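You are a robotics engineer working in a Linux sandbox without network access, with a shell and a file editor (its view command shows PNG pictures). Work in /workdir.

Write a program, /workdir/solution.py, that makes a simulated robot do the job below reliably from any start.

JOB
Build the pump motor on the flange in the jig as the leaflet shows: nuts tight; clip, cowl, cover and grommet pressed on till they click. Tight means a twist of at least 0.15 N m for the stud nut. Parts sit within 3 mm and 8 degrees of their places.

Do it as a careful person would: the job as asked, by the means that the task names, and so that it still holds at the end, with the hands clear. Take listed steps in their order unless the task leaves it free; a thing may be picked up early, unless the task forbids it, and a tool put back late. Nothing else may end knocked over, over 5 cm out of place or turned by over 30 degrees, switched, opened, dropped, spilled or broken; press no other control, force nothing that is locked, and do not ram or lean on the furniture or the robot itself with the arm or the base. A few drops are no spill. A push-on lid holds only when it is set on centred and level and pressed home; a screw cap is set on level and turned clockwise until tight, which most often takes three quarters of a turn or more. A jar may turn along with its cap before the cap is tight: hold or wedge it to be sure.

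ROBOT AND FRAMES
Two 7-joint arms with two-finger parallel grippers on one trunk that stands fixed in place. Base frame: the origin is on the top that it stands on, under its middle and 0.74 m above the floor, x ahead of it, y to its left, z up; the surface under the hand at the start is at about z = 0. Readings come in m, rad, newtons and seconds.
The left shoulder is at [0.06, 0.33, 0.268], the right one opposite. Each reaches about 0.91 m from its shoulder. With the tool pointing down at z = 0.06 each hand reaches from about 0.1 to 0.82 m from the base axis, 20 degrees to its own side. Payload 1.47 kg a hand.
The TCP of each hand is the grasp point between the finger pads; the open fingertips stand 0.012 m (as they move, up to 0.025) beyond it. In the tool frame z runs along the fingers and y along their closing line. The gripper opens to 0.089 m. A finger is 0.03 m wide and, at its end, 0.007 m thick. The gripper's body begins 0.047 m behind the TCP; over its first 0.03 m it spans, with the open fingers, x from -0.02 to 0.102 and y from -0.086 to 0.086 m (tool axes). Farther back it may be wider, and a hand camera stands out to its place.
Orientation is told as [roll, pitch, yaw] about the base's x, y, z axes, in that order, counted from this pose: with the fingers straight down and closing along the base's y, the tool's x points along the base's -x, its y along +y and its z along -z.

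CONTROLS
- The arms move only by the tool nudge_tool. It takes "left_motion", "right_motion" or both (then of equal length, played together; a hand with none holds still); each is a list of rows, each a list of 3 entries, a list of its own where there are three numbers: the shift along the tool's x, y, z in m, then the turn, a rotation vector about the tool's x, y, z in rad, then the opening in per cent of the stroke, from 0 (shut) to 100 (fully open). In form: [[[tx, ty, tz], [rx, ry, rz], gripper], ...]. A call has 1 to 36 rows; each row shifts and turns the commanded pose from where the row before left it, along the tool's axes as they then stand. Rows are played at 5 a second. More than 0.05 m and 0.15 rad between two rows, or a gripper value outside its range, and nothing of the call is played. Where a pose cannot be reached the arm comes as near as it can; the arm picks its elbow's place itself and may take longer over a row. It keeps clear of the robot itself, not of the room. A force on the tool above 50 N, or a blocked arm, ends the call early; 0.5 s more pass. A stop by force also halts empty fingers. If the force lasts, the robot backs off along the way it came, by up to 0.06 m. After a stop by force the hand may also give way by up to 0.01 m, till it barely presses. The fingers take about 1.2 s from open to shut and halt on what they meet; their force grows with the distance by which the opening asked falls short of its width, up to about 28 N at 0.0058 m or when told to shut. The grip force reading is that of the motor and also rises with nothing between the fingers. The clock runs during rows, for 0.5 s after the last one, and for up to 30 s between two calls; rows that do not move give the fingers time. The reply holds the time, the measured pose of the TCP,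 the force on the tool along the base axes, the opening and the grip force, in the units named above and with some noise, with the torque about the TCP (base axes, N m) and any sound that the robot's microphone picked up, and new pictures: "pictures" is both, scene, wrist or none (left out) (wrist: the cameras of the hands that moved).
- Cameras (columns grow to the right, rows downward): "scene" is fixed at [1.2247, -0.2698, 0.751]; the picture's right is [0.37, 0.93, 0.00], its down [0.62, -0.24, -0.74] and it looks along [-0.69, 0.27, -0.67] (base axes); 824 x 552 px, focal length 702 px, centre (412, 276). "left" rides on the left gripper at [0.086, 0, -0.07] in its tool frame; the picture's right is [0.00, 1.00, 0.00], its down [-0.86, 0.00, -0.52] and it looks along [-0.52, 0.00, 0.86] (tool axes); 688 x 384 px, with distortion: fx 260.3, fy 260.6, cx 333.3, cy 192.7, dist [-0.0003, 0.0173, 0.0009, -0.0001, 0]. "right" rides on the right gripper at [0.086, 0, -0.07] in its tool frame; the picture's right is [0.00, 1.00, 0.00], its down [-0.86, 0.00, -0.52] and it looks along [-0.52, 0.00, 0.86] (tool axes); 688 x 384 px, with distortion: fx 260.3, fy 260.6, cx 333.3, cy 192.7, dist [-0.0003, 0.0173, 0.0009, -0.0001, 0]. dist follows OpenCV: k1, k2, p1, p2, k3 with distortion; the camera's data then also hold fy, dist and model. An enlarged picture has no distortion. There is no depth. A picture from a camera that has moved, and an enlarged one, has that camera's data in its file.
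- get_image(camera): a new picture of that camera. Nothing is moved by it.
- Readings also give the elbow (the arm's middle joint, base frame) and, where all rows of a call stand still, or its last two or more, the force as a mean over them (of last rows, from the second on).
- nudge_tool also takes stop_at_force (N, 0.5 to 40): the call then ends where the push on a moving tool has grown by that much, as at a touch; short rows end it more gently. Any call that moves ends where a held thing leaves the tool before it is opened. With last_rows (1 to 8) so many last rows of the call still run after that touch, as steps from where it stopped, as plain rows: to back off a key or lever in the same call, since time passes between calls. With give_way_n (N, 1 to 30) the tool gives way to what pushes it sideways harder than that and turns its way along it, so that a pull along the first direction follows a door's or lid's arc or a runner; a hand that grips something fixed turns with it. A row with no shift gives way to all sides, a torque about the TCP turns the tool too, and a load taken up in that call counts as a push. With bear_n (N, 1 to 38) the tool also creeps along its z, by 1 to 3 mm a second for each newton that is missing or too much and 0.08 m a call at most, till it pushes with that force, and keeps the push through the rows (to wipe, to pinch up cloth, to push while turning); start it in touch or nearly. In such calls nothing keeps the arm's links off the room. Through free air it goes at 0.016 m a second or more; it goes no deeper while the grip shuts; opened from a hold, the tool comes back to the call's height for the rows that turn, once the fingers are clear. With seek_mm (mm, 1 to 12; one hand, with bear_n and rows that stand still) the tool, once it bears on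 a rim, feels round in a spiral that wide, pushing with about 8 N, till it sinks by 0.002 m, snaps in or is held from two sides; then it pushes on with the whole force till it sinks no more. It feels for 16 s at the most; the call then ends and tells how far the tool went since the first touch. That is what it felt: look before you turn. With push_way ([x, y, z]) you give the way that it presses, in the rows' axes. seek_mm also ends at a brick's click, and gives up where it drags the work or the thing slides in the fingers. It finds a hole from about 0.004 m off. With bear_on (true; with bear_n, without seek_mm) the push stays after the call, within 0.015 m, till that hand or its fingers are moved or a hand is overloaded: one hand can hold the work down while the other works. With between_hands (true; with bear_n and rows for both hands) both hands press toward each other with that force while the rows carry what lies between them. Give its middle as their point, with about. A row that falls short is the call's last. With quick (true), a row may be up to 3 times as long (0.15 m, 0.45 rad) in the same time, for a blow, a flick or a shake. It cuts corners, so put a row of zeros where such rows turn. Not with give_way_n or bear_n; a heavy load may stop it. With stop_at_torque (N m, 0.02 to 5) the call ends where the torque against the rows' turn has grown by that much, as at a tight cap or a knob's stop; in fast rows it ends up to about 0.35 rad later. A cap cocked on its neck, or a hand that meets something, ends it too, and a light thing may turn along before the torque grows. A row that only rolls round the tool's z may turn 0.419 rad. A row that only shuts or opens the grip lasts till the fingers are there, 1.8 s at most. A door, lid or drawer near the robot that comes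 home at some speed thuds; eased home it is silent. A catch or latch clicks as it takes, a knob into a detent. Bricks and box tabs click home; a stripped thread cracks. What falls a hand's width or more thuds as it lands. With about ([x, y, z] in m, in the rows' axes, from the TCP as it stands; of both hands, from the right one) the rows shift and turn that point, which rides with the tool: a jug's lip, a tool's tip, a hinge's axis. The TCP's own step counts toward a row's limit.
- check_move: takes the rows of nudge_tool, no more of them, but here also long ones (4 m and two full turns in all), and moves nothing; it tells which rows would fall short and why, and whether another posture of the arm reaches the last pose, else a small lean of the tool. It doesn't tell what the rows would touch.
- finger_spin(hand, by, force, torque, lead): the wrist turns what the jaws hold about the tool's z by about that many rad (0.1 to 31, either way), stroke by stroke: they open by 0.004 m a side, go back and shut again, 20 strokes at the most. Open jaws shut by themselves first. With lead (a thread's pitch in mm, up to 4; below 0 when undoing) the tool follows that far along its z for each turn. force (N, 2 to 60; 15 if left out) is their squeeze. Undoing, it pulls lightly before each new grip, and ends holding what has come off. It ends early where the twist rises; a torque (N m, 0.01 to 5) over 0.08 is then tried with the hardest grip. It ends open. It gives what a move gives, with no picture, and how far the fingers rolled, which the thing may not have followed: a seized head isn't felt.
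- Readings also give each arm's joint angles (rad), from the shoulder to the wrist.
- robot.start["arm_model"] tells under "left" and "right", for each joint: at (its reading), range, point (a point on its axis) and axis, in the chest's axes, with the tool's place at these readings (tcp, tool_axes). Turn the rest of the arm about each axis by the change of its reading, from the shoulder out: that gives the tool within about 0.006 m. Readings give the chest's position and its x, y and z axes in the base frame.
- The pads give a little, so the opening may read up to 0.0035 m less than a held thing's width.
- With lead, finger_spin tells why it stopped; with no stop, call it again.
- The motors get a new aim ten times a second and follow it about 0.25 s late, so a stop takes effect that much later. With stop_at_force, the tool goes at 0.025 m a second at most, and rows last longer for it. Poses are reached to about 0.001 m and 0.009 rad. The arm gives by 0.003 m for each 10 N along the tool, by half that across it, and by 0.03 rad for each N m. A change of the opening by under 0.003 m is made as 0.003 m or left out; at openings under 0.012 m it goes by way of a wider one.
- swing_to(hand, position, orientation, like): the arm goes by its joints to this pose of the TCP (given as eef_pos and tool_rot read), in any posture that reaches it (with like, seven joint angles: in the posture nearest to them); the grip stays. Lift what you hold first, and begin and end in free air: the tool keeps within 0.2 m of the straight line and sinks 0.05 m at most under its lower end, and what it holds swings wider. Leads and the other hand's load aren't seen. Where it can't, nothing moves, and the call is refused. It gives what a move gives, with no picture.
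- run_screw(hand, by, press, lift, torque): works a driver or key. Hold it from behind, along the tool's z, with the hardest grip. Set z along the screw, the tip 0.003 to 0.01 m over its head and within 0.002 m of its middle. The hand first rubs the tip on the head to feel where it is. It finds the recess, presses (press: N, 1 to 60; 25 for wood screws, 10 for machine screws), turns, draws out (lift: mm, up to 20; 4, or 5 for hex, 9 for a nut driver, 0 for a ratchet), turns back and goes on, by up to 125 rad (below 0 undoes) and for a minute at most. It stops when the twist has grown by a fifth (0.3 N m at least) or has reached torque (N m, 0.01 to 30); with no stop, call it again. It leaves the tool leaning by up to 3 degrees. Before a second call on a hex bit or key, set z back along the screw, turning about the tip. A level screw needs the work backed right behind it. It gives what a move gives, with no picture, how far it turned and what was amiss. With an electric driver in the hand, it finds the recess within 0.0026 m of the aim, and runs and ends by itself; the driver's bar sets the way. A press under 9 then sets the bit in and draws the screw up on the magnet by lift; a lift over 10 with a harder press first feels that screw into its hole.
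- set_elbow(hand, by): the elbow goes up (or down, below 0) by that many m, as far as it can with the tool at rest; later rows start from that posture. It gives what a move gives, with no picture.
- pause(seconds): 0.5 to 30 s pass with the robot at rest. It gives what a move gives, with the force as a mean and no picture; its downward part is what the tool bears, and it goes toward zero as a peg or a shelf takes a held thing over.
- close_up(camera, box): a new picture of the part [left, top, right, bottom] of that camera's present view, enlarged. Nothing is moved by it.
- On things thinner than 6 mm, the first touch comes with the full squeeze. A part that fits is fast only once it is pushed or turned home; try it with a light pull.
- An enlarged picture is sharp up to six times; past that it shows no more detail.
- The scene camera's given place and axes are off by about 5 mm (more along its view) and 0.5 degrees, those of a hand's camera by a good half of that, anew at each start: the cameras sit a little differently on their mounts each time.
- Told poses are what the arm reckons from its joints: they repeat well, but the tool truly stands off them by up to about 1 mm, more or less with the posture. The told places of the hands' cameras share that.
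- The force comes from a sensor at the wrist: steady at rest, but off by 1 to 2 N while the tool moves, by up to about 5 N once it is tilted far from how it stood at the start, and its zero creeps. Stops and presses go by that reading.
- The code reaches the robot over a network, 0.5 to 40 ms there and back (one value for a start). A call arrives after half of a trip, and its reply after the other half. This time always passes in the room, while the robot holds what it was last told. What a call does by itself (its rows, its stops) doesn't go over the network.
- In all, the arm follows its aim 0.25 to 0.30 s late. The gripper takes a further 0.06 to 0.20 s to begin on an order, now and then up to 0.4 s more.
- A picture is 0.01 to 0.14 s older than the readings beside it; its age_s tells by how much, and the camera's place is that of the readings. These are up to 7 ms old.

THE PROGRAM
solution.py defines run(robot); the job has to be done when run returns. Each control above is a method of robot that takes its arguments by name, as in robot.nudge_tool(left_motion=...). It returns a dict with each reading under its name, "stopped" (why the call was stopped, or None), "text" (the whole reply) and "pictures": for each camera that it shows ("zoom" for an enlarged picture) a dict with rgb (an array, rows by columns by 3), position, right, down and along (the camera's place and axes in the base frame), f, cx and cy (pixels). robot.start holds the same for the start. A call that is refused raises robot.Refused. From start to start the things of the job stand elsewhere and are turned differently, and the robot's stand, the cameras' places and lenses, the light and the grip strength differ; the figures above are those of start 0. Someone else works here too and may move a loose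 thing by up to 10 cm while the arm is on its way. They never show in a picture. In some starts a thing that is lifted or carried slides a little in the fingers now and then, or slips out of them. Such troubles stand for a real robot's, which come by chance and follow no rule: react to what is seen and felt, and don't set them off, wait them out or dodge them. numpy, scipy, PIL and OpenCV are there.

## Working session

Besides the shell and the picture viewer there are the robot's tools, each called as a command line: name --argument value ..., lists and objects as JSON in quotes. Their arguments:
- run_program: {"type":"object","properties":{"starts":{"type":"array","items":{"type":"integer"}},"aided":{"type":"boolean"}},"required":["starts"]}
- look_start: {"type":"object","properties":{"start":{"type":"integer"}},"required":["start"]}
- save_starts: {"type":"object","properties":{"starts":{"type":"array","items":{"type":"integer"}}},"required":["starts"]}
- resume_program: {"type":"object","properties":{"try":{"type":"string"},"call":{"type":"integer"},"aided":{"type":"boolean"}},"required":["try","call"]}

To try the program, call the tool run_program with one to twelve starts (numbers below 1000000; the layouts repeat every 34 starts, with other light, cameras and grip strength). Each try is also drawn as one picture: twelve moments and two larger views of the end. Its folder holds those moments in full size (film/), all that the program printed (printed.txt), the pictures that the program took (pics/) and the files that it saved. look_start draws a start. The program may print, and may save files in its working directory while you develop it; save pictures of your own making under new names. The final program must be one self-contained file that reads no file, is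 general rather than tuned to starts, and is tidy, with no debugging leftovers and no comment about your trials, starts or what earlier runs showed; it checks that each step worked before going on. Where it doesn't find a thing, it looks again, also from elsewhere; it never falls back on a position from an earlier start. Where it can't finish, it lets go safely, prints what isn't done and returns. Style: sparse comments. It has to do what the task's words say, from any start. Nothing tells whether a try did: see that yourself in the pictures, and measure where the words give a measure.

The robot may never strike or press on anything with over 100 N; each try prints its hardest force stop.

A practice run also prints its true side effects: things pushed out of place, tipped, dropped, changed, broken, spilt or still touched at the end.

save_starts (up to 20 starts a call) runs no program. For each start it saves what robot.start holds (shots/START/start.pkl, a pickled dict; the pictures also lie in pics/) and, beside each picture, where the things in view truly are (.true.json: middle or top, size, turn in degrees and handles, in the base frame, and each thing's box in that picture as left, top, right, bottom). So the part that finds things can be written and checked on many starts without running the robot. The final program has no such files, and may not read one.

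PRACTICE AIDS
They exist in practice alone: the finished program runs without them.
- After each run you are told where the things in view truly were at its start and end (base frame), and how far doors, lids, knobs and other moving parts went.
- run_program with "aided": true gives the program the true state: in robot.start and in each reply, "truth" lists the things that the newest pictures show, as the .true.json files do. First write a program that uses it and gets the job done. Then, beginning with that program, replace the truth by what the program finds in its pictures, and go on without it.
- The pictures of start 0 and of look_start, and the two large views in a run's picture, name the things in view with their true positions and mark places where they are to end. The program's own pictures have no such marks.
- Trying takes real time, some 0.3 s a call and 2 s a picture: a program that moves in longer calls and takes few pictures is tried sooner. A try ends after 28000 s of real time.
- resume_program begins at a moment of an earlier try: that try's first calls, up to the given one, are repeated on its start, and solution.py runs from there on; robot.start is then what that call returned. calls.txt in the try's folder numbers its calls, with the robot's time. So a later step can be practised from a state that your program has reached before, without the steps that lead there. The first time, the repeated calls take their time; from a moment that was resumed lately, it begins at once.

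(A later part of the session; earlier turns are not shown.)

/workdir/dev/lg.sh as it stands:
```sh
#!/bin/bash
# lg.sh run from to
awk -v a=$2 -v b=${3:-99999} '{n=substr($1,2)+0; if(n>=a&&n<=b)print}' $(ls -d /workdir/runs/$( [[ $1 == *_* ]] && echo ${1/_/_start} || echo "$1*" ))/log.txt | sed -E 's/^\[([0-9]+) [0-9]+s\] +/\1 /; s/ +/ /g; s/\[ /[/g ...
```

run_program --starts '[12,1,8,10,11,13,15,16]'

```text
start 12: the program ran to its end; ended at 1475 s after 851 calls; force stops 0; side effects: none; picture: runs/034_start12/film.png
truly, at the start (base frame, m): motor bearing middle [0.752, -0.113, 0.004], turned -180.0 degrees; motor stator middle [0.837, 0.015, 0.03], turned -8.0 degrees; motor rotor middle [0.6, -0.136, 0.066], turned -121.0 degrees; motor bearing middle [0.435, 0.187, 0.004], turned -97.0 degrees; bearing spacer middle [0.725, -0.2, 0.004], turned 166.0 degrees; rear shield middle [0.267, -0.123, 0.01], turned -4.0 degrees; dust seal middle [0.647, 0.015, 0.004], turned -14.0 degrees; motor fan middle [0.467, 0.099, 0.006], turned 120.0 degrees; motor capacitor middle [0.619, -0.063, 0.019], turned 11.0 degrees; connector block middle [0.5, -0.125, 0.018], turned 172.0 degrees; stud nut middle [0.504, -0.065, 0.007], turned 116.0 degrees; stud nut middle [0.398, -0.208, 0.007], turned 79.0 degrees; stud nut middle [0.519, -0.001, 0.007], turned 101.0 degrees; fan clip middle [0.029, -0.234, 0.006], turned -100.0 degrees; motor cowl middle [0.25, 0.01, 0.023], turned 1.0 degrees; box cover middle [0.321, 0.141, 0.013], turned -10.0 degrees
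truly, at the end (base frame, m): motor bearing middle [0.399, -0.05, 0.1], turned -59.0 degrees; motor stator middle [0.4, -0.031, 0.072], turned -180.0 degrees; motor rotor middle [0.4, -0.05, 0.078], turned -75.0 degrees; motor bearing middle [0.4, -0.051, 0.046], turned -97.0 degrees; bearing spacer middle [0.399, -0.051, 0.108], turned -118.0 degrees; rear shield middle [0.4, -0.063, 0.106], turned -180.0 degrees; dust seal middle [0.399, -0.05, 0.12], turned -60.0 degrees; motor fan middle [0.4, -0.05, 0.13], turned 89.0 degrees; motor capacitor middle [0.408, 0.005, 0.082], turned -32.0 degrees; connector block middle [0.387, 0.004, 0.081], turned 0.0 degrees; stud nut middle [0.353, -0.05, 0.115], turned 117.0 degrees; stud nut middle [0.399, -0.097, 0.115], turned 46.0 degrees; stud nut middle [0.445, -0.051, 0.115], turned 49.0 degrees; motor cowl middle [0.4, -0.05, 0.131], turned -14.0 degrees; box cover middle [0.399, 0.004, 0.099], turned 0.0 degrees; cable grommet middle [0.399, 0.004, 0.114], turned -103.0 degrees
[64 96s] survey []
[98 143s]   pressed bearing 45.41 -> 42.41 of 42 force 27.8 []
[100 152s] shift stator left tilt 44.69 62 49.5
[107 164s] TROUBLE the stator is not where it was
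[117 211s] examine stator [900.25  10.29  32.51] score 0.58 [900.7   10.48  28.62] lean 0.22 bottom -1.59
[117 218s] shift stator left tilt 60.0 62 48
[129 258s] set down stator [549.88 270.13  48.78] lean 0.0 
[175 355s]   pressed stator 42.12 -> 41.72 of 42 force 9.0 []
[209 413s]   pressed rotor 11.99 -> 11.99 of 12 force 8.0 []
[262 490s]   pressed bearing 140.26 -> 96.46 of 96 force 32.4 []
[295 541s]   pressed spacer 104.23 -> 104.03 of 104 force 9.3 []
[327 604s]   pressed shield 96.39 -> 95.99 of 96 force 11.4 []
[523 2069s]   pressed seal 119.4 -> 116.5 of 116 force 17.8 []
[557 2117s]   pressed fan 124.72 -> 124.52 of 124 force 9.8 []
[559 2127s] TROUBLE no hand can get at the clip
[567 2153s] examine clip [  37.32 -241.8     6.89] score 0.73 [  28.8  -233.68    5.7 ] lean 0.28 bottom -0.34
[567 2154s] shift clip left tilt 28.65 18 3
[582 2173s] TROUBLE the left hand met something on its way
[595 2190s] examine clip [  28.76 -234.28    5.97] score 0.5 [  29.2  -234.49    6.24] lean 0.28 bottom 0.2
[595 2192s] shift clip left tilt 54.43 18 3
[599 2202s] TROUBLE the clip is not where it was
[613 2222s] examine clip [  36.54 -241.21    6.09] score 0.53 [  29.34 -234.48    6.32] lean 0.33 bottom 0.27
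[613 2224s] shift clip left tilt 54.43 18 3
[627 2245s] set down clip [ 208.1  -129.7    29.05] lean 0.0 
[673 2341s]   pressed clip 138.0 -> 136.5 of 136.7 force 22.0 ['snap']
[706 2409s]   pressed cowl 109.12 -> 107.62 of 108 force 17.7 ['snap']
[740 2471s]   pressed connector 61.56 -> 61.46 of 62.2 force 11.5 []
[774 2531s]   pressed capacitor 63.47 -> 63.27 of 63.3 force 8.7 []
[814 2617s]   pressed cover 87.56 -> 86.06 of 86 force 30.4 ['snap']
[848 2679s]   pressed grommet 107.47 -> 106.07 of 106 force 23.3 ['snap']
The pump motor is built.
[851 2689s] END 1475.4

start 1: the program ran to its end; ended at 1273 s after 767 calls; force stops 0; side effects: none; picture: runs/034_start1/film.png
truly, at the start (base frame, m): motor bearing middle [0.352, -0.157, 0.004], turned 134.0 degrees; motor stator middle [0.826, 0.033, 0.03], turned -100.0 degrees; motor rotor middle [0.738, -0.249, 0.066], turned -11.0 degrees; motor bearing middle [0.666, -0.106, 0.004], turned 95.0 degrees; bearing spacer middle [0.553, -0.189, 0.004], turned 33.0 degrees; rear shield middle [0.182, -0.079, 0.01], turned 95.0 degrees; dust seal middle [0.69, -0.158, 0.004], turned -40.0 degrees; motor fan middle [0.453, 0.077, 0.006], turned -44.0 degrees; motor capacitor middle [0.545, -0.051, 0.019], turned -48.0 degrees; connector block middle [0.516, 0.193, 0.018], turned -48.0 degrees; stud nut middle [0.146, 0.083, 0.007], turned -47.0 degrees; stud nut middle [0.427, -0.196, 0.007], turned -25.0 degrees; stud nut middle [0.477, -0.158, 0.007], turned 137.0 degrees; fan clip middle [0.564, -0.123, 0.006], turned 141.0 degrees; motor cowl middle [0.444, 0.187, 0.023], turned 105.0 degrees; box cover middle [0.303, 0.253, 0.013], turned 33.0 degrees
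truly, at the end (base frame, m): motor bearing middle [0.4, -0.05, 0.046], turned 179.0 degrees; motor stator middle [0.4, -0.031, 0.072], turned 180.0 degrees; motor rotor middle [0.4, -0.05, 0.078], turned 3.0 degrees; bearing spacer middle [0.4, -0.05, 0.108], turned 79.0 degrees; rear shield middle [0.4, -0.062, 0.106], turned -180.0 degrees; dust seal middle [0.4, -0.05, 0.12], turned -26.0 degrees; motor fan middle [0.401, -0.05, 0.13], turned -29.0 degrees; motor capacitor middle [0.409, 0.004, 0.082], turned -56.0 degrees; connector block middle [0.388, 0.005, 0.081], turned 0.0 degrees; stud nut middle [0.4, -0.096, 0.115], turned -122.0 degrees; stud nut middle [0.446, -0.05, 0.115], turned 6.0 degrees; stud nut middle [0.354, -0.05, 0.115], turned -134.0 degrees; fan clip middle [0.4, -0.05, 0.143], turned 142.0 degrees; motor cowl middle [0.4, -0.05, 0.131], turned 104.0 degrees; box cover middle [0.4, 0.005, 0.099], turned 0.0 degrees; cable grommet middle [0.4, 0.005, 0.114], turned 134.0 degrees
[70 101s] survey []
[110 151s]   pressed bearing 44.48 -> 42.28 of 42 force 25.9 []
[130 186s] TROUBLE the stator has shifted in the fingers
[131 188s] set down stator [526.14 352.87  37.3 ] lean 0.0 
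[177 273s]   pressed stator 41.51 -> 41.11 of 42 force 9.1 []
[211 331s]   pressed rotor 11.96 -> 11.96 of 12 force 9.5 []
[244 388s]   pressed bearing 96.3 -> 96.2 of 96 force 8.5 []
[278 442s]   pressed spacer 104.34 -> 104.14 of 104 force 9.6 []
[320 524s]   pressed shield 102.09 -> 96.69 of 96 force 33.7 []
[517 1838s]   pressed seal 117.35 -> 116.05 of 116 force 19.0 []
[551 1906s]   pressed fan 124.28 -> 124.18 of 124 force 9.5 []
[589 1985s]   pressed clip 138.01 -> 136.41 of 136.7 force 16.3 ['snap']
[624 2052s]   pressed cowl 109.26 -> 107.36 of 108 force 30.6 ['snap']
[657 2098s]   pressed connector 61.52 -> 61.52 of 62.2 force 9.9 []
[690 2158s]   pressed capacitor 63.17 -> 62.97 of 63.3 force 9.6 []
[730 2342s]   pressed cover 87.13 -> 85.63 of 86 force 22.9 ['snap']
[764 2402s]   pressed grommet 108.11 -> 106.41 of 106 force 17.1 ['snap']
The pump motor is built.
[767 2412s] END 1273.3

start 8: the program ran to its end; ended at 1294 s after 768 calls; force stops 0; side effects: none; picture: runs/034_start8/film.png
truly, at the start (base frame, m): motor bearing middle [0.106, -0.167, 0.004], turned -132.0 degrees; motor stator middle [0.125, 0.088, 0.03], turned -144.0 degrees; motor rotor middle [0.561, -0.199, 0.066], turned 47.0 degrees; motor bearing middle [0.472, -0.014, 0.004], turned 138.0 degrees; bearing spacer middle [0.368, -0.323, 0.004], turned -99.0 degrees; rear shield middle [0.68, -0.178, 0.01], turned -118.0 degrees; dust seal middle [0.217, 0.059, 0.004], turned 149.0 degrees; motor fan middle [0.253, -0.018, 0.006], turned 141.0 degrees; motor capacitor middle [0.298, 0.054, 0.019], turned -67.0 degrees; connector block middle [0.19, -0.038, 0.018], turned 157.0 degrees; stud nut middle [0.408, -0.041, 0.007], turned 101.0 degrees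; stud nut middle [0.291, -0.082, 0.007], turned -102.0 degrees; stud nut middle [0.599, -0.378, 0.007], turned -130.0 degrees; fan clip middle [0.188, -0.203, 0.006], turned 1.0 degrees; motor cowl middle [0.503, -0.261, 0.023], turned -106.0 degrees; box cover middle [0.169, -0.301, 0.013], turned -147.0 degrees
truly, at the end (base frame, m): motor stator middle [0.375, -0.19, 0.072], turned -45.0 degrees; motor rotor middle [0.389, -0.177, 0.078], turned 78.0 degrees; motor bearing middle [0.389, -0.177, 0.046], turned 93.0 degrees; bearing spacer middle [0.389, -0.177, 0.108], turned -84.0 degrees; rear shield middle [0.397, -0.168, 0.106], turned -45.0 degrees; stud nut middle [0.356, -0.144, 0.115], turned 18.0 degrees; stud nut middle [0.421, -0.209, 0.115], turned -156.0 degrees; stud nut middle [0.421, -0.144, 0.115], turned -144.0 degrees; motor cowl middle [0.388, -0.176, 0.131], turned -105.0 degrees; box cover middle [0.35, -0.215, 0.099], turned 135.0 degrees; cable grommet middle [0.35, -0.215, 0.114], turned 13.0 degrees; pump motor leaflet middle [0.517, 0.133, 0.133], turned -42.0 degrees
[62 102s] survey []
[95 146s]   pressed bearing 44.78 -> 41.88 of 42 force 23.7 []
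[127 216s]   pressed stator 41.87 -> 42.97 of 42 force 10.7 []
[161 271s]   pressed rotor 11.54 -> 11.54 of 12 force 8.4 []
[212 358s]   pressed bearing 137.73 -> 95.13 of 96 force 24.8 []
[246 419s]   pressed spacer 103.13 -> 102.93 of 104 force 8.5 []
[280 481s]   pressed shield 95.91 -> 95.81 of 96 force 8.7 []
[486 1861s]   pressed seal 117.37 -> 115.57 of 116 force 15.7 []
[526 1948s]   pressed fan 123.65 -> 123.45 of 124 force 8.6 []
[566 2030s]   pressed clip 136.26 -> 136.16 of 136.7 force 8.1 ['snap']
[600 2084s]   pressed cowl 108.47 -> 106.87 of 108 force 30.2 ['snap']
[635 2156s]   pressed connector 60.95 -> 60.95 of 62.2 force 9.0 []
[675 2245s]   pressed capacitor 63.13 -> 62.93 of 63.3 force 7.3 []
[677 2253s] shift cover left tilt 14.9 33 5
[693 2277s] set down cover [ 199.21 -100.82   30.95] lean 0.0 
[732 2354s]   pressed cover 86.7 -> 85.2 of 86 force 23.2 ['snap']
[765 2418s]   pressed grommet 107.39 -> 105.69 of 106 force 18.2 ['snap']
The pump motor is built.
[768 2428s] END 1294.0

start 10: the program ran to its end; ended at 1309 s after 770 calls; force stops 0; side effects: none; picture: runs/034_start10/film.png
truly, at the start (base frame, m): motor bearing middle [0.691, 0.235, 0.004], turned 78.0 degrees; motor stator middle [0.573, 0.357, 0.03], turned -133.0 degrees; motor rotor middle [0.691, 0.352, 0.066], turned 57.0 degrees; motor bearing middle [0.516, 0.25, 0.004], turned 75.0 degrees; bearing spacer middle [0.363, 0.321, 0.004], turned 142.0 degrees; rear shield middle [0.318, -0.046, 0.01], turned -17.0 degrees; dust seal middle [0.42, 0.355, 0.004], turned -20.0 degrees; motor fan middle [0.256, 0.153, 0.006], turned -121.0 degrees; motor capacitor middle [0.489, 0.205, 0.019], turned -5.0 degrees; connector block middle [0.342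, 0.283, 0.018], turned 150.0 degrees; stud nut middle [0.146, 0.071, 0.007], turned 135.0 degrees; stud nut middle [0.203, 0.117, 0.007], turned 158.0 degrees; stud nut middle [0.482, 0.011, 0.007], turned -146.0 degrees; fan clip middle [0.074, 0.055, 0.006], turned -122.0 degrees; motor cowl middle [0.241, 0.386, 0.023], turned 135.0 degrees; box cover middle [0.385, -0.225, 0.013], turned -30.0 degrees
truly, at the end (base frame, m): motor bearing middle [0.388, 0.177, 0.1], turned 29.0 degrees; motor stator middle [0.375, 0.19, 0.072], turned -135.0 degrees; motor rotor middle [0.389, 0.177, 0.078], turned 69.0 degrees; motor bearing middle [0.388, 0.177, 0.046], turned 44.0 degrees; bearing spacer middle [0.388, 0.177, 0.108], turned 96.0 degrees; rear shield middle [0.397, 0.168, 0.106], turned -135.0 degrees; dust seal middle [0.388, 0.177, 0.12], turned -67.0 degrees; motor fan middle [0.388, 0.177, 0.13], turned -136.0 degrees; motor capacitor middle [0.357, 0.222, 0.082], turned 60.0 degrees; connector block middle [0.342, 0.206, 0.081], turned -135.0 degrees; stud nut middle [0.421, 0.144, 0.115], turned 48.0 degrees; stud nut middle [0.421, 0.209, 0.115], turned 163.0 degrees; stud nut middle [0.356, 0.145, 0.115], turned -146.0 degrees; motor cowl middle [0.389, 0.177, 0.131], turned 150.0 degrees; box cover middle [0.35, 0.216, 0.099], turned 44.0 degrees; cable grommet middle [0.35, 0.216, 0.114], turned 164.0 degrees
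[62 95s] survey []
[91 134s]   pressed bearing 42.15 -> 42.05 of 42 force 9.7 []
[123 194s]   pressed stator 42.5 -> 41.3 of 42 force 8.3 []
[156 249s]   pressed rotor 12.6 -> 12.5 of 12 force 7.9 []
[163 258s] TROUBLE the bearing is not where it was
[173 272s] examine bearing [733.13 207.12   5.04] score 0.43 [733.93 205.96   4.44] lean 0.25 bottom 0.38
[223 353s]   pressed bearing 140.3 -> 96.4 of 96 force 38.0 []
[256 412s]   pressed spacer 104.38 -> 104.28 of 104 force 9.1 []
[292 480s]   pressed shield 96.66 -> 96.56 of 96 force 8.6 []
[485 1839s]   pressed seal 137.75 -> 116.25 of 116 force 19.6 []
[519 1899s]   pressed fan 124.15 -> 123.95 of 124 force 9.7 []
[521 1909s] TROUBLE no hand can get at the clip
[534 1930s] examine clip [74.03 55.72  8.01] score 0.71 [74.4  55.31  6.35] lean 0.52 bottom 0.27
[534 1933s] shift clip right tilt 52.5 18 6.0
[549 1955s] set down clip [210.97  18.55  27.78] lean 0.0 
[587 2016s]   pressed clip 137.63 -> 136.03 of 136.7 force 17.1 ['snap']
[622 2080s]   pressed cowl 108.48 -> 106.98 of 108 force 29.8 ['snap']
[656 2129s]   pressed connector 61.61 -> 61.51 of 62.2 force 9.0 []
[690 2198s]   pressed capacitor 63.81 -> 63.61 of 63.3 force 8.8 []
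[731 2330s]   pressed cover 86.43 -> 86.33 of 86 force 8.2 ['snap']
[767 2391s]   pressed grommet 107.38 -> 105.78 of 106 force 17.8 ['snap']
The pump motor is built.
[770 2401s] END 1308.6

start 11: the program ran to its end; ended at 1477 s after 849 calls; force stops 0; side effects: none; picture: runs/034_start11/film.png
truly, at the start (base frame, m): motor bearing middle [0.297, 0.112, 0.004], turned -31.0 degrees; motor stator middle [0.17, 0.081, 0.03], turned -46.0 degrees; motor rotor middle [0.231, -0.221, 0.066], turned 20.0 degrees; motor bearing middle [0.195, -0.283, 0.004], turned -59.0 degrees; bearing spacer middle [0.216, 0.19, 0.004], turned -99.0 degrees; rear shield middle [0.488, -0.229, 0.01], turned -93.0 degrees; dust seal middle [0.428, 0.085, 0.004], turned 108.0 degrees; motor fan middle [0.545, -0.475, 0.006], turned 52.0 degrees; motor capacitor middle [0.445, 0.035, 0.019], turned -172.0 degrees; connector block middle [0.409, 0.251, 0.018], turned 152.0 degrees; stud nut middle [0.131, -0.098, 0.007], turned 24.0 degrees; stud nut middle [0.162, -0.04, 0.007], turned -142.0 degrees; stud nut middle [0.28, -0.054, 0.007], turned 17.0 degrees; fan clip middle [0.36, -0.396, 0.006], turned -163.0 degrees; motor cowl middle [0.554, -0.105, 0.023], turned 50.0 degrees; box cover middle [0.417, -0.327, 0.013], turned 118.0 degrees
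truly, at the end (base frame, m): motor bearing middle [0.389, -0.106, 0.046], turned -14.0 degrees; motor stator middle [0.376, -0.119, 0.072], turned -44.0 degrees; rear shield middle [0.398, -0.096, 0.106], turned -45.0 degrees; dust seal middle [0.389, -0.105, 0.12], turned 64.0 degrees; motor fan middle [0.389, -0.106, 0.13], turned 136.0 degrees; motor capacitor middle [0.344, -0.138, 0.082], turned -56.0 degrees; connector block middle [0.36, -0.153, 0.081], turned 136.0 degrees; stud nut middle [0.422, -0.073, 0.115], turned -27.0 degrees; stud nut middle [0.357, -0.073, 0.115], turned 179.0 degrees; stud nut middle [0.422, -0.138, 0.115], turned -26.0 degrees; fan clip middle [0.389, -0.105, 0.143], turned -72.0 degrees; motor cowl middle [0.389, -0.105, 0.131], turned 60.0 degrees; box cover middle [0.351, -0.145, 0.099], turned 136.0 degrees; cable grommet middle [0.351, -0.145, 0.114], turned -108.0 degrees; pump motor leaflet middle [0.624, 0.104, 0.133], turned -48.0 degrees
[71 110s] survey []
[105 154s]   pressed bearing 42.66 -> 42.56 of 42 force 8.9 []
[122 182s] TROUBLE the stator slipped out of the right hand
[131 235s] examine stator [161.45  88.28  34.04] score 0.56 [161.41  84.02  29.86] lean 0.34 bottom -0.46
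[163 318s]   pressed stator 42.45 -> 42.35 of 42 force 7.3 []
[202 387s]   pressed rotor 12.51 -> 12.21 of 12 force 9.2 []
[209 401s] TROUBLE the left hand met something on its way
[221 417s] examine bearing [ 195.47 -283.43    3.18] score 0.47 [ 194.9  -282.49    3.65] lean 0.37 bottom -0.43
[227 426s] TROUBLE the left hand met something on its way
[238 442s] examine bearing [ 195.25 -282.52    4.59] score 0.66 [ 195.6  -282.78    4.36] lean 0.17 bottom 0.32
[268 493s]   pressed bearing 95.94 -> 95.84 of 96 force 9.2 []
[302 548s]   pressed spacer 104.14 -> 103.94 of 104 force 8.7 []
[319 571s] TROUBLE the shield slipped out of the right hand
[329 605s] examine shield [ 484.62 -233.21    7.36] score 0.61 [ 484.57 -230.72    9.92] lean 0.29 bottom -0.11
[374 713s]   pressed shield 101.51 -> 96.21 of 96 force 29.6 []
[564 2097s]   pressed seal 141.04 -> 116.14 of 116 force 26.8 []
[604 2190s]   pressed fan 124.12 -> 124.02 of 124 force 8.4 []
[638 2255s]   pressed clip 137.26 -> 135.76 of 136.7 force 23.5 ['snap']
[655 2279s] TROUBLE the cowl slipped out of the right hand
[663 2292s] examine cowl [ 551.77 -100.96   21.18] score 0.62 [ 553.7  -103.59   23.17] lean 0.2 bottom 0.07
[699 2374s]   pressed cowl 108.69 -> 106.89 of 108 force 30.5 ['snap']
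[734 2467s]   pressed connector 61.17 -> 61.07 of 62.2 force 8.5 []
[768 2537s]   pressed capacitor 62.8 -> 62.4 of 63.3 force 8.1 []
[808 2712s]   pressed cover 87.74 -> 86.24 of 86 force 23.6 ['snap']
[846 2792s]   pressed grommet 107.75 -> 106.35 of 106 force 17.0 ['snap']
The pump motor is built.
[849 2802s] END 1476.7

start 13: the program ran to its end; ended at 1346 s after 786 calls; force stops 0; side effects: none; picture: runs/034_start13/film.png
truly, at the start (base frame, m): motor bearing middle [0.623, -0.041, 0.004], turned 81.0 degrees; motor stator middle [0.709, -0.159, 0.03], turned -172.0 degrees; motor rotor middle [0.809, -0.062, 0.066], turned 126.0 degrees; motor bearing middle [0.527, 0.166, 0.004], turned 158.0 degrees; bearing spacer middle [0.816, -0.151, 0.004], turned 27.0 degrees; rear shield middle [0.369, -0.038, 0.01], turned -7.0 degrees; dust seal middle [0.712, 0.068, 0.004], turned 158.0 degrees; motor fan middle [0.238, -0.147, 0.006], turned 154.0 degrees; motor capacitor middle [0.45, -0.185, 0.019], turned 50.0 degrees; connector block middle [0.884, -0.27, 0.018], turned -137.0 degrees; stud nut middle [0.755, 0.122, 0.007], turned -113.0 degrees; stud nut middle [0.642, 0.034, 0.007], turned -35.0 degrees; stud nut middle [0.584, -0.174, 0.007], turned -40.0 degrees; fan clip middle [0.387, -0.195, 0.006], turned 29.0 degrees; motor cowl middle [0.196, -0.3, 0.023], turned 75.0 degrees; box cover middle [0.185, 0.176, 0.013], turned 24.0 degrees
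truly, at the end (base frame, m): motor bearing middle [0.5, -0.051, 0.046], turned 118.0 degrees; motor stator middle [0.499, -0.031, 0.072], turned 180.0 degrees; motor rotor middle [0.5, -0.051, 0.078], turned 96.0 degrees; motor bearing middle [0.499, -0.051, 0.1], turned -174.0 degrees; rear shield middle [0.499, -0.063, 0.106], turned 180.0 degrees; dust seal middle [0.5, -0.05, 0.12], turned 170.0 degrees; motor capacitor middle [0.509, 0.004, 0.082], turned 36.0 degrees; connector block middle [0.488, 0.005, 0.081], turned -1.0 degrees; stud nut middle [0.5, -0.096, 0.115], turned 174.0 degrees; stud nut middle [0.546, -0.051, 0.115], turned -74.0 degrees; stud nut middle [0.454, -0.05, 0.115], turned -18.0 degrees; fan clip middle [0.5, -0.051, 0.143], turned 46.0 degrees; motor cowl middle [0.499, -0.051, 0.131], turned 135.0 degrees; box cover middle [0.5, 0.004, 0.099], turned -1.0 degrees; cable grommet middle [0.5, 0.004, 0.114], turned 15.0 degrees; pump motor leaflet middle [0.552, -0.367, 0.133], turned 175.0 degrees
[63 99s] survey []
[68 107s] TROUBLE the bearing is not where it was
[77 125s] examine bearing [ 658.17 -102.88    5.65] score 0.43 [ 657.64 -103.31    3.16] lean 1.35 bottom -1.14
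[111 167s]   pressed bearing 44.53 -> 42.03 of 42 force 31.3 []
[142 226s]   pressed stator 41.82 -> 41.92 of 42 force 12.3 []
[181 294s]   pressed rotor 12.44 -> 12.34 of 12 force 11.7 []
[233 373s]   pressed bearing 139.82 -> 96.32 of 96 force 27.4 []
[267 429s]   pressed spacer 104.57 -> 104.37 of 104 force 8.1 []
[303 497s]   pressed shield 96.33 -> 96.33 of 96 force 8.9 []
[498 1848s]   pressed seal 116.82 -> 116.32 of 116 force 8.1 []
[532 1912s]   pressed fan 124.62 -> 124.42 of 124 force 8.7 []
[572 1991s]   pressed clip 137.96 -> 136.56 of 136.7 force 22.9 ['snap']
[609 2062s]   pressed cowl 108.74 -> 107.24 of 108 force 23.5 ['snap']
[611 2072s] shift connector right tilt 60.0 14 18.77
[625 2086s] set down connector [314.12  18.72  26.07] lean 0.0 
[670 2279s]   pressed connector 61.42 -> 61.42 of 62.2 force 8.4 []
[703 2342s]   pressed capacitor 63.03 -> 62.93 of 63.3 force 10.1 []
[746 2519s]   pressed cover 87.42 -> 85.82 of 86 force 23.6 ['snap']
[783 2588s]   pressed grommet 106.93 -> 105.23 of 106 force 18.0 ['snap']
The pump motor is built.
[786 2597s] END 1346.3

start 15: the program ran to its end; ended at 1399 s after 884 calls; force stops 0; side effects: none; picture: runs/034_start15/film.png
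truly, at the start (base frame, m): motor bearing middle [0.181, -0.22, 0.004], turned -112.0 degrees; motor stator middle [0.201, 0.114, 0.03], turned -126.0 degrees; motor rotor middle [0.505, -0.13, 0.066], turned 106.0 degrees; motor bearing middle [0.133, 0.031, 0.004], turned -164.0 degrees; bearing spacer middle [0.312, -0.022, 0.004], turned -9.0 degrees; rear shield middle [0.728, -0.253, 0.01], turned -124.0 degrees; dust seal middle [0.217, -0.124, 0.004], turned -57.0 degrees; motor fan middle [0.278, -0.292, 0.006], turned -168.0 degrees; motor capacitor middle [0.077, 0.147, 0.019], turned -46.0 degrees; connector block middle [0.212, -0.041, 0.018], turned -98.0 degrees; stud nut middle [0.448, -0.078, 0.007], turned 31.0 degrees; stud nut middle [0.354, -0.321, 0.007], turned 115.0 degrees; stud nut middle [0.155, -0.08, 0.007], turned -85.0 degrees; fan clip middle [0.479, -0.332, 0.006], turned -102.0 degrees; motor cowl middle [0.376, -0.401, 0.023], turned -56.0 degrees; box cover middle [0.433, -0.303, 0.013], turned 47.0 degrees
truly, at the end (base frame, m): motor stator middle [0.34, -0.155, 0.072], turned -45.0 degrees; motor rotor middle [0.353, -0.141, 0.078], turned 136.0 degrees; rear shield middle [0.362, -0.133, 0.106], turned -45.0 degrees; stud nut middle [0.386, -0.173, 0.115], turned 11.0 degrees; stud nut middle [0.321, -0.109, 0.115], turned 144.0 degrees; stud nut middle [0.386, -0.108, 0.115], turned -146.0 degrees; fan clip middle [0.353, -0.141, 0.143], turned -101.0 degrees; motor cowl middle [0.353, -0.142, 0.131], turned 19.0 degrees; box cover middle [0.315, -0.18, 0.099], turned 135.0 degrees; cable grommet middle [0.315, -0.18, 0.114], turned -171.0 degrees; pump motor leaflet middle [0.541, 0.047, 0.133], turned -45.0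 degrees
[71 109s] survey []
[106 156s]   pressed bearing 44.99 -> 41.89 of 42 force 29.1 []
[170 269s]   pressed stator 42.17 -> 41.67 of 42 force 8.4 []
[203 329s]   pressed rotor 11.4 -> 11.2 of 12 force 6.7 []
[256 417s]   pressed bearing 139.63 -> 96.03 of 96 force 25.9 []
[288 470s]   pressed spacer 103.77 -> 103.57 of 104 force 6.7 []
[327 559s]   pressed shield 98.14 -> 96.44 of 96 force 26.8 []
[450 1447s] TROUBLE the nut slipped out of the left hand
[458 1459s] examine nut [ 222.04 -104.97    7.98] score 0.46 [ 222.97 -103.12    8.05] lean 1.02 bottom 0.93
[474 1479s] TROUBLE the nut slipped out of the left hand
[485 1494s] examine nut [ 239.91 -107.78    8.31] score 0.46 [ 236.62 -108.41   12.06] lean 89.37 bottom 0.93
[485 1495s] shift nut left tilt 6.87 22.2 9
[499 1512s] set down nut [204.69  46.81  34.72] lean 77.34 
[517 1532s] examine nut [212.63  42.7    5.63] score 0.48 [207.45  44.93  12.32] lean 90.4 bottom 1.17
[517 1532s] shift nut left tilt 37.9 22.2 9
[531 1548s] set down nut [210.17  55.98  27.79] lean 13.5 
[631 2050s]   pressed seal 138.46 -> 115.76 of 116 force 20.5 []
[665 2098s]   pressed fan 123.5 -> 123.3 of 124 force 9.0 []
[703 2171s]   pressed clip 137.79 -> 136.39 of 136.7 force 16.9 ['snap']
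[740 2253s]   pressed cowl 108.7 -> 107.0 of 108 force 29.8 ['snap']
[778 2370s]   pressed connector 61.82 -> 61.72 of 62.2 force 8.3 []
[813 2432s]   pressed capacitor 63.09 -> 62.89 of 63.3 force 8.5 []
[846 2495s]   pressed cover 86.9 -> 85.3 of 86 force 17.3 ['snap']
[881 2559s]   pressed grommet 106.51 -> 106.41 of 106 force 7.8 ['snap']
The pump motor is built.
[884 2567s] END 1398.5

start 16: the program ran to its end; ended at 1657 s after 1015 calls; force stops 0; side effects: none; picture: runs/034_start16/film.png
truly, at the start (base frame, m): motor bearing middle [0.844, -0.037, 0.004], turned -57.0 degrees; motor stator middle [0.728, -0.146, 0.03], turned -84.0 degrees; motor rotor middle [0.663, -0.026, 0.066], turned 156.0 degrees; motor bearing middle [0.611, -0.049, 0.004], turned 9.0 degrees; bearing spacer middle [0.563, -0.21, 0.004], turned -125.0 degrees; rear shield middle [0.308, -0.185, 0.01], turned -155.0 degrees; dust seal middle [0.754, 0.138, 0.004], turned -23.0 degrees; motor fan middle [0.511, 0.183, 0.006], turned 54.0 degrees; motor capacitor middle [0.915, -0.195, 0.019], turned -52.0 degrees; connector block middle [0.596, 0.209, 0.018], turned 56.0 degrees; stud nut middle [0.185, 0.114, 0.007], turned -31.0 degrees; stud nut middle [0.475, -0.233, 0.007], turned -73.0 degrees; stud nut middle [0.443, 0.087, 0.007], turned -23.0 degrees; fan clip middle [0.077, -0.073, 0.006], turned 35.0 degrees; motor cowl middle [0.372, -0.049, 0.023], turned -139.0 degrees; box cover middle [0.325, 0.054, 0.013], turned 26.0 degrees
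truly, at the end (base frame, m): motor bearing middle [0.5, -0.05, 0.1], turned -113.0 degrees; motor stator middle [0.5, -0.031, 0.072], turned 180.0 degrees; motor rotor middle [0.5, -0.05, 0.078], turned -159.0 degrees; motor bearing middle [0.5, -0.05, 0.046], turned 79.0 degrees; bearing spacer middle [0.5, -0.05, 0.108], turned -95.0 degrees; rear shield middle [0.5, -0.063, 0.106], turned -180.0 degrees; dust seal middle [0.5, -0.05, 0.12], turned -98.0 degrees; motor fan middle [0.5, -0.05, 0.13], turned 53.0 degrees; connector block middle [0.488, 0.005, 0.081], turned -180.0 degrees; stud nut middle [0.499, -0.096, 0.115], turned -101.0 degrees; stud nut middle [0.545, -0.05, 0.115], turned -97.0 degrees; stud nut middle [0.453, -0.05, 0.115], turned 7.0 degrees; motor cowl middle [0.5, -0.05, 0.131], turned -109.0 degrees; box cover middle [0.5, 0.005, 0.099], turned 0.0 degrees; cable grommet middle [0.5, 0.005, 0.114], turned -2.0 degrees; pump motor leaflet middle [0.434, -0.385, 0.133], turned 180.0 degrees
 179.69 bottom 0.2
[284 475s]   pressed bearing 140.06 -> 96.56 of 96 force 29.8 []
[317 527s]   pressed spacer 104.62 -> 104.42 of 104 force 8.6 []
[349 581s]   pressed shield 96.74 -> 96.64 of 96 force 9.1 []
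[367 601s] TROUBLE the nut slipped out of the right hand
[378 616s] examine nut [442.79  83.48   6.94] score 0.47 [443.67  83.32   7.5 ] lean 1.46 bottom 0.33
[561 1921s]   pressed seal 138.81 -> 116.21 of 116 force 27.5 []
[594 1986s]   pressed fan 124.79 -> 124.59 of 124 force 8.7 []
[627 2041s]   pressed clip 137.79 -> 136.59 of 136.7 force 18.6 ['snap']
[660 2088s]   pressed cowl 109.23 -> 107.53 of 108 force 22.4 ['snap']
[693 2153s]   pressed connector 61.98 -> 61.88 of 62.2 force 9.2 []
[695 2161s] shift capacitor right tilt 44.69 20.5 24
[709 2179s] set down capacitor [ 519.81 -200.01   51.36] lean 0.0 
[732 2216s] TROUBLE the capacitor slipped out of the right hand
[741 2232s] examine capacitor [ 552.8  -197.01   11.92] score 0.56 [ 551.01 -197.44   11.03] lean 90.27 bottom 0.72
[741 2232s] shift capacitor right tilt 37.77 20.5 18.7
[754 2247s] set down capacitor [ 506.31 -199.87   26.96] lean 0.0 
[779 2286s] TROUBLE the capacitor slipped out of the right hand
[787 2299s] examine capacitor [508.73   4.63  92.36] score 0.1 [534.92  -8.22  45.93] lean 155.79 bottom 25.14
[793 2311s] examine capacitor [706.97 391.12  15.66] score 0.05 [692.7  367.74 111.36] lean 158.17 bottom 90.66
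[802 2329s] examine capacitor [327.72 386.45  16.51] score 0.02 [325.09 403.2   21.35] lean 157.44 bottom 0.65
[811 2344s] examine capacitor [ 532.2  -227.39   12.11] score 0.46 [ 533.62 -237.77   10.02] lean 90.49 bottom -0.34
[811 2345s] shift capacitor right tilt 16.96 20.5 18.7
[824 2359s] set down capacitor [ 432.94 -195.31   24.25] lean 16.88 
[848 2397s] TROUBLE the capacitor slipped out of the right hand
[860 2414s] examine capacitor [ 443.33 -157.52   11.57] score 0.63 [ 441.81 -157.85   11.07] lean 89.96 bottom 0.82
[860 2414s] shift capacitor right tilt 29.96 20.5 18.7
[874 2431s] set down capacitor [ 496.37 -200.49   26.5 ] lean 0.0 
[918 2515s]   pressed capacitor 64.12 -> 63.92 of 63.3 force 8.8 []
[958 2678s]   pressed cover 87.86 -> 86.36 of 86 force 17.4 ['snap']
[967 2702s] TROUBLE the grommet is not where it was
[979 2719s] examine grommet [ 196.23 -298.52    9.86] score 0.55 [ 195.03 -298.48    8.05] lean 0.86 bottom -0.12
[1012 2778s]   pressed grommet 108.06 -> 106.66 of 106 force 17.8 ['snap']
The pump motor is built.
[1015 2787s] END 1657.2
```

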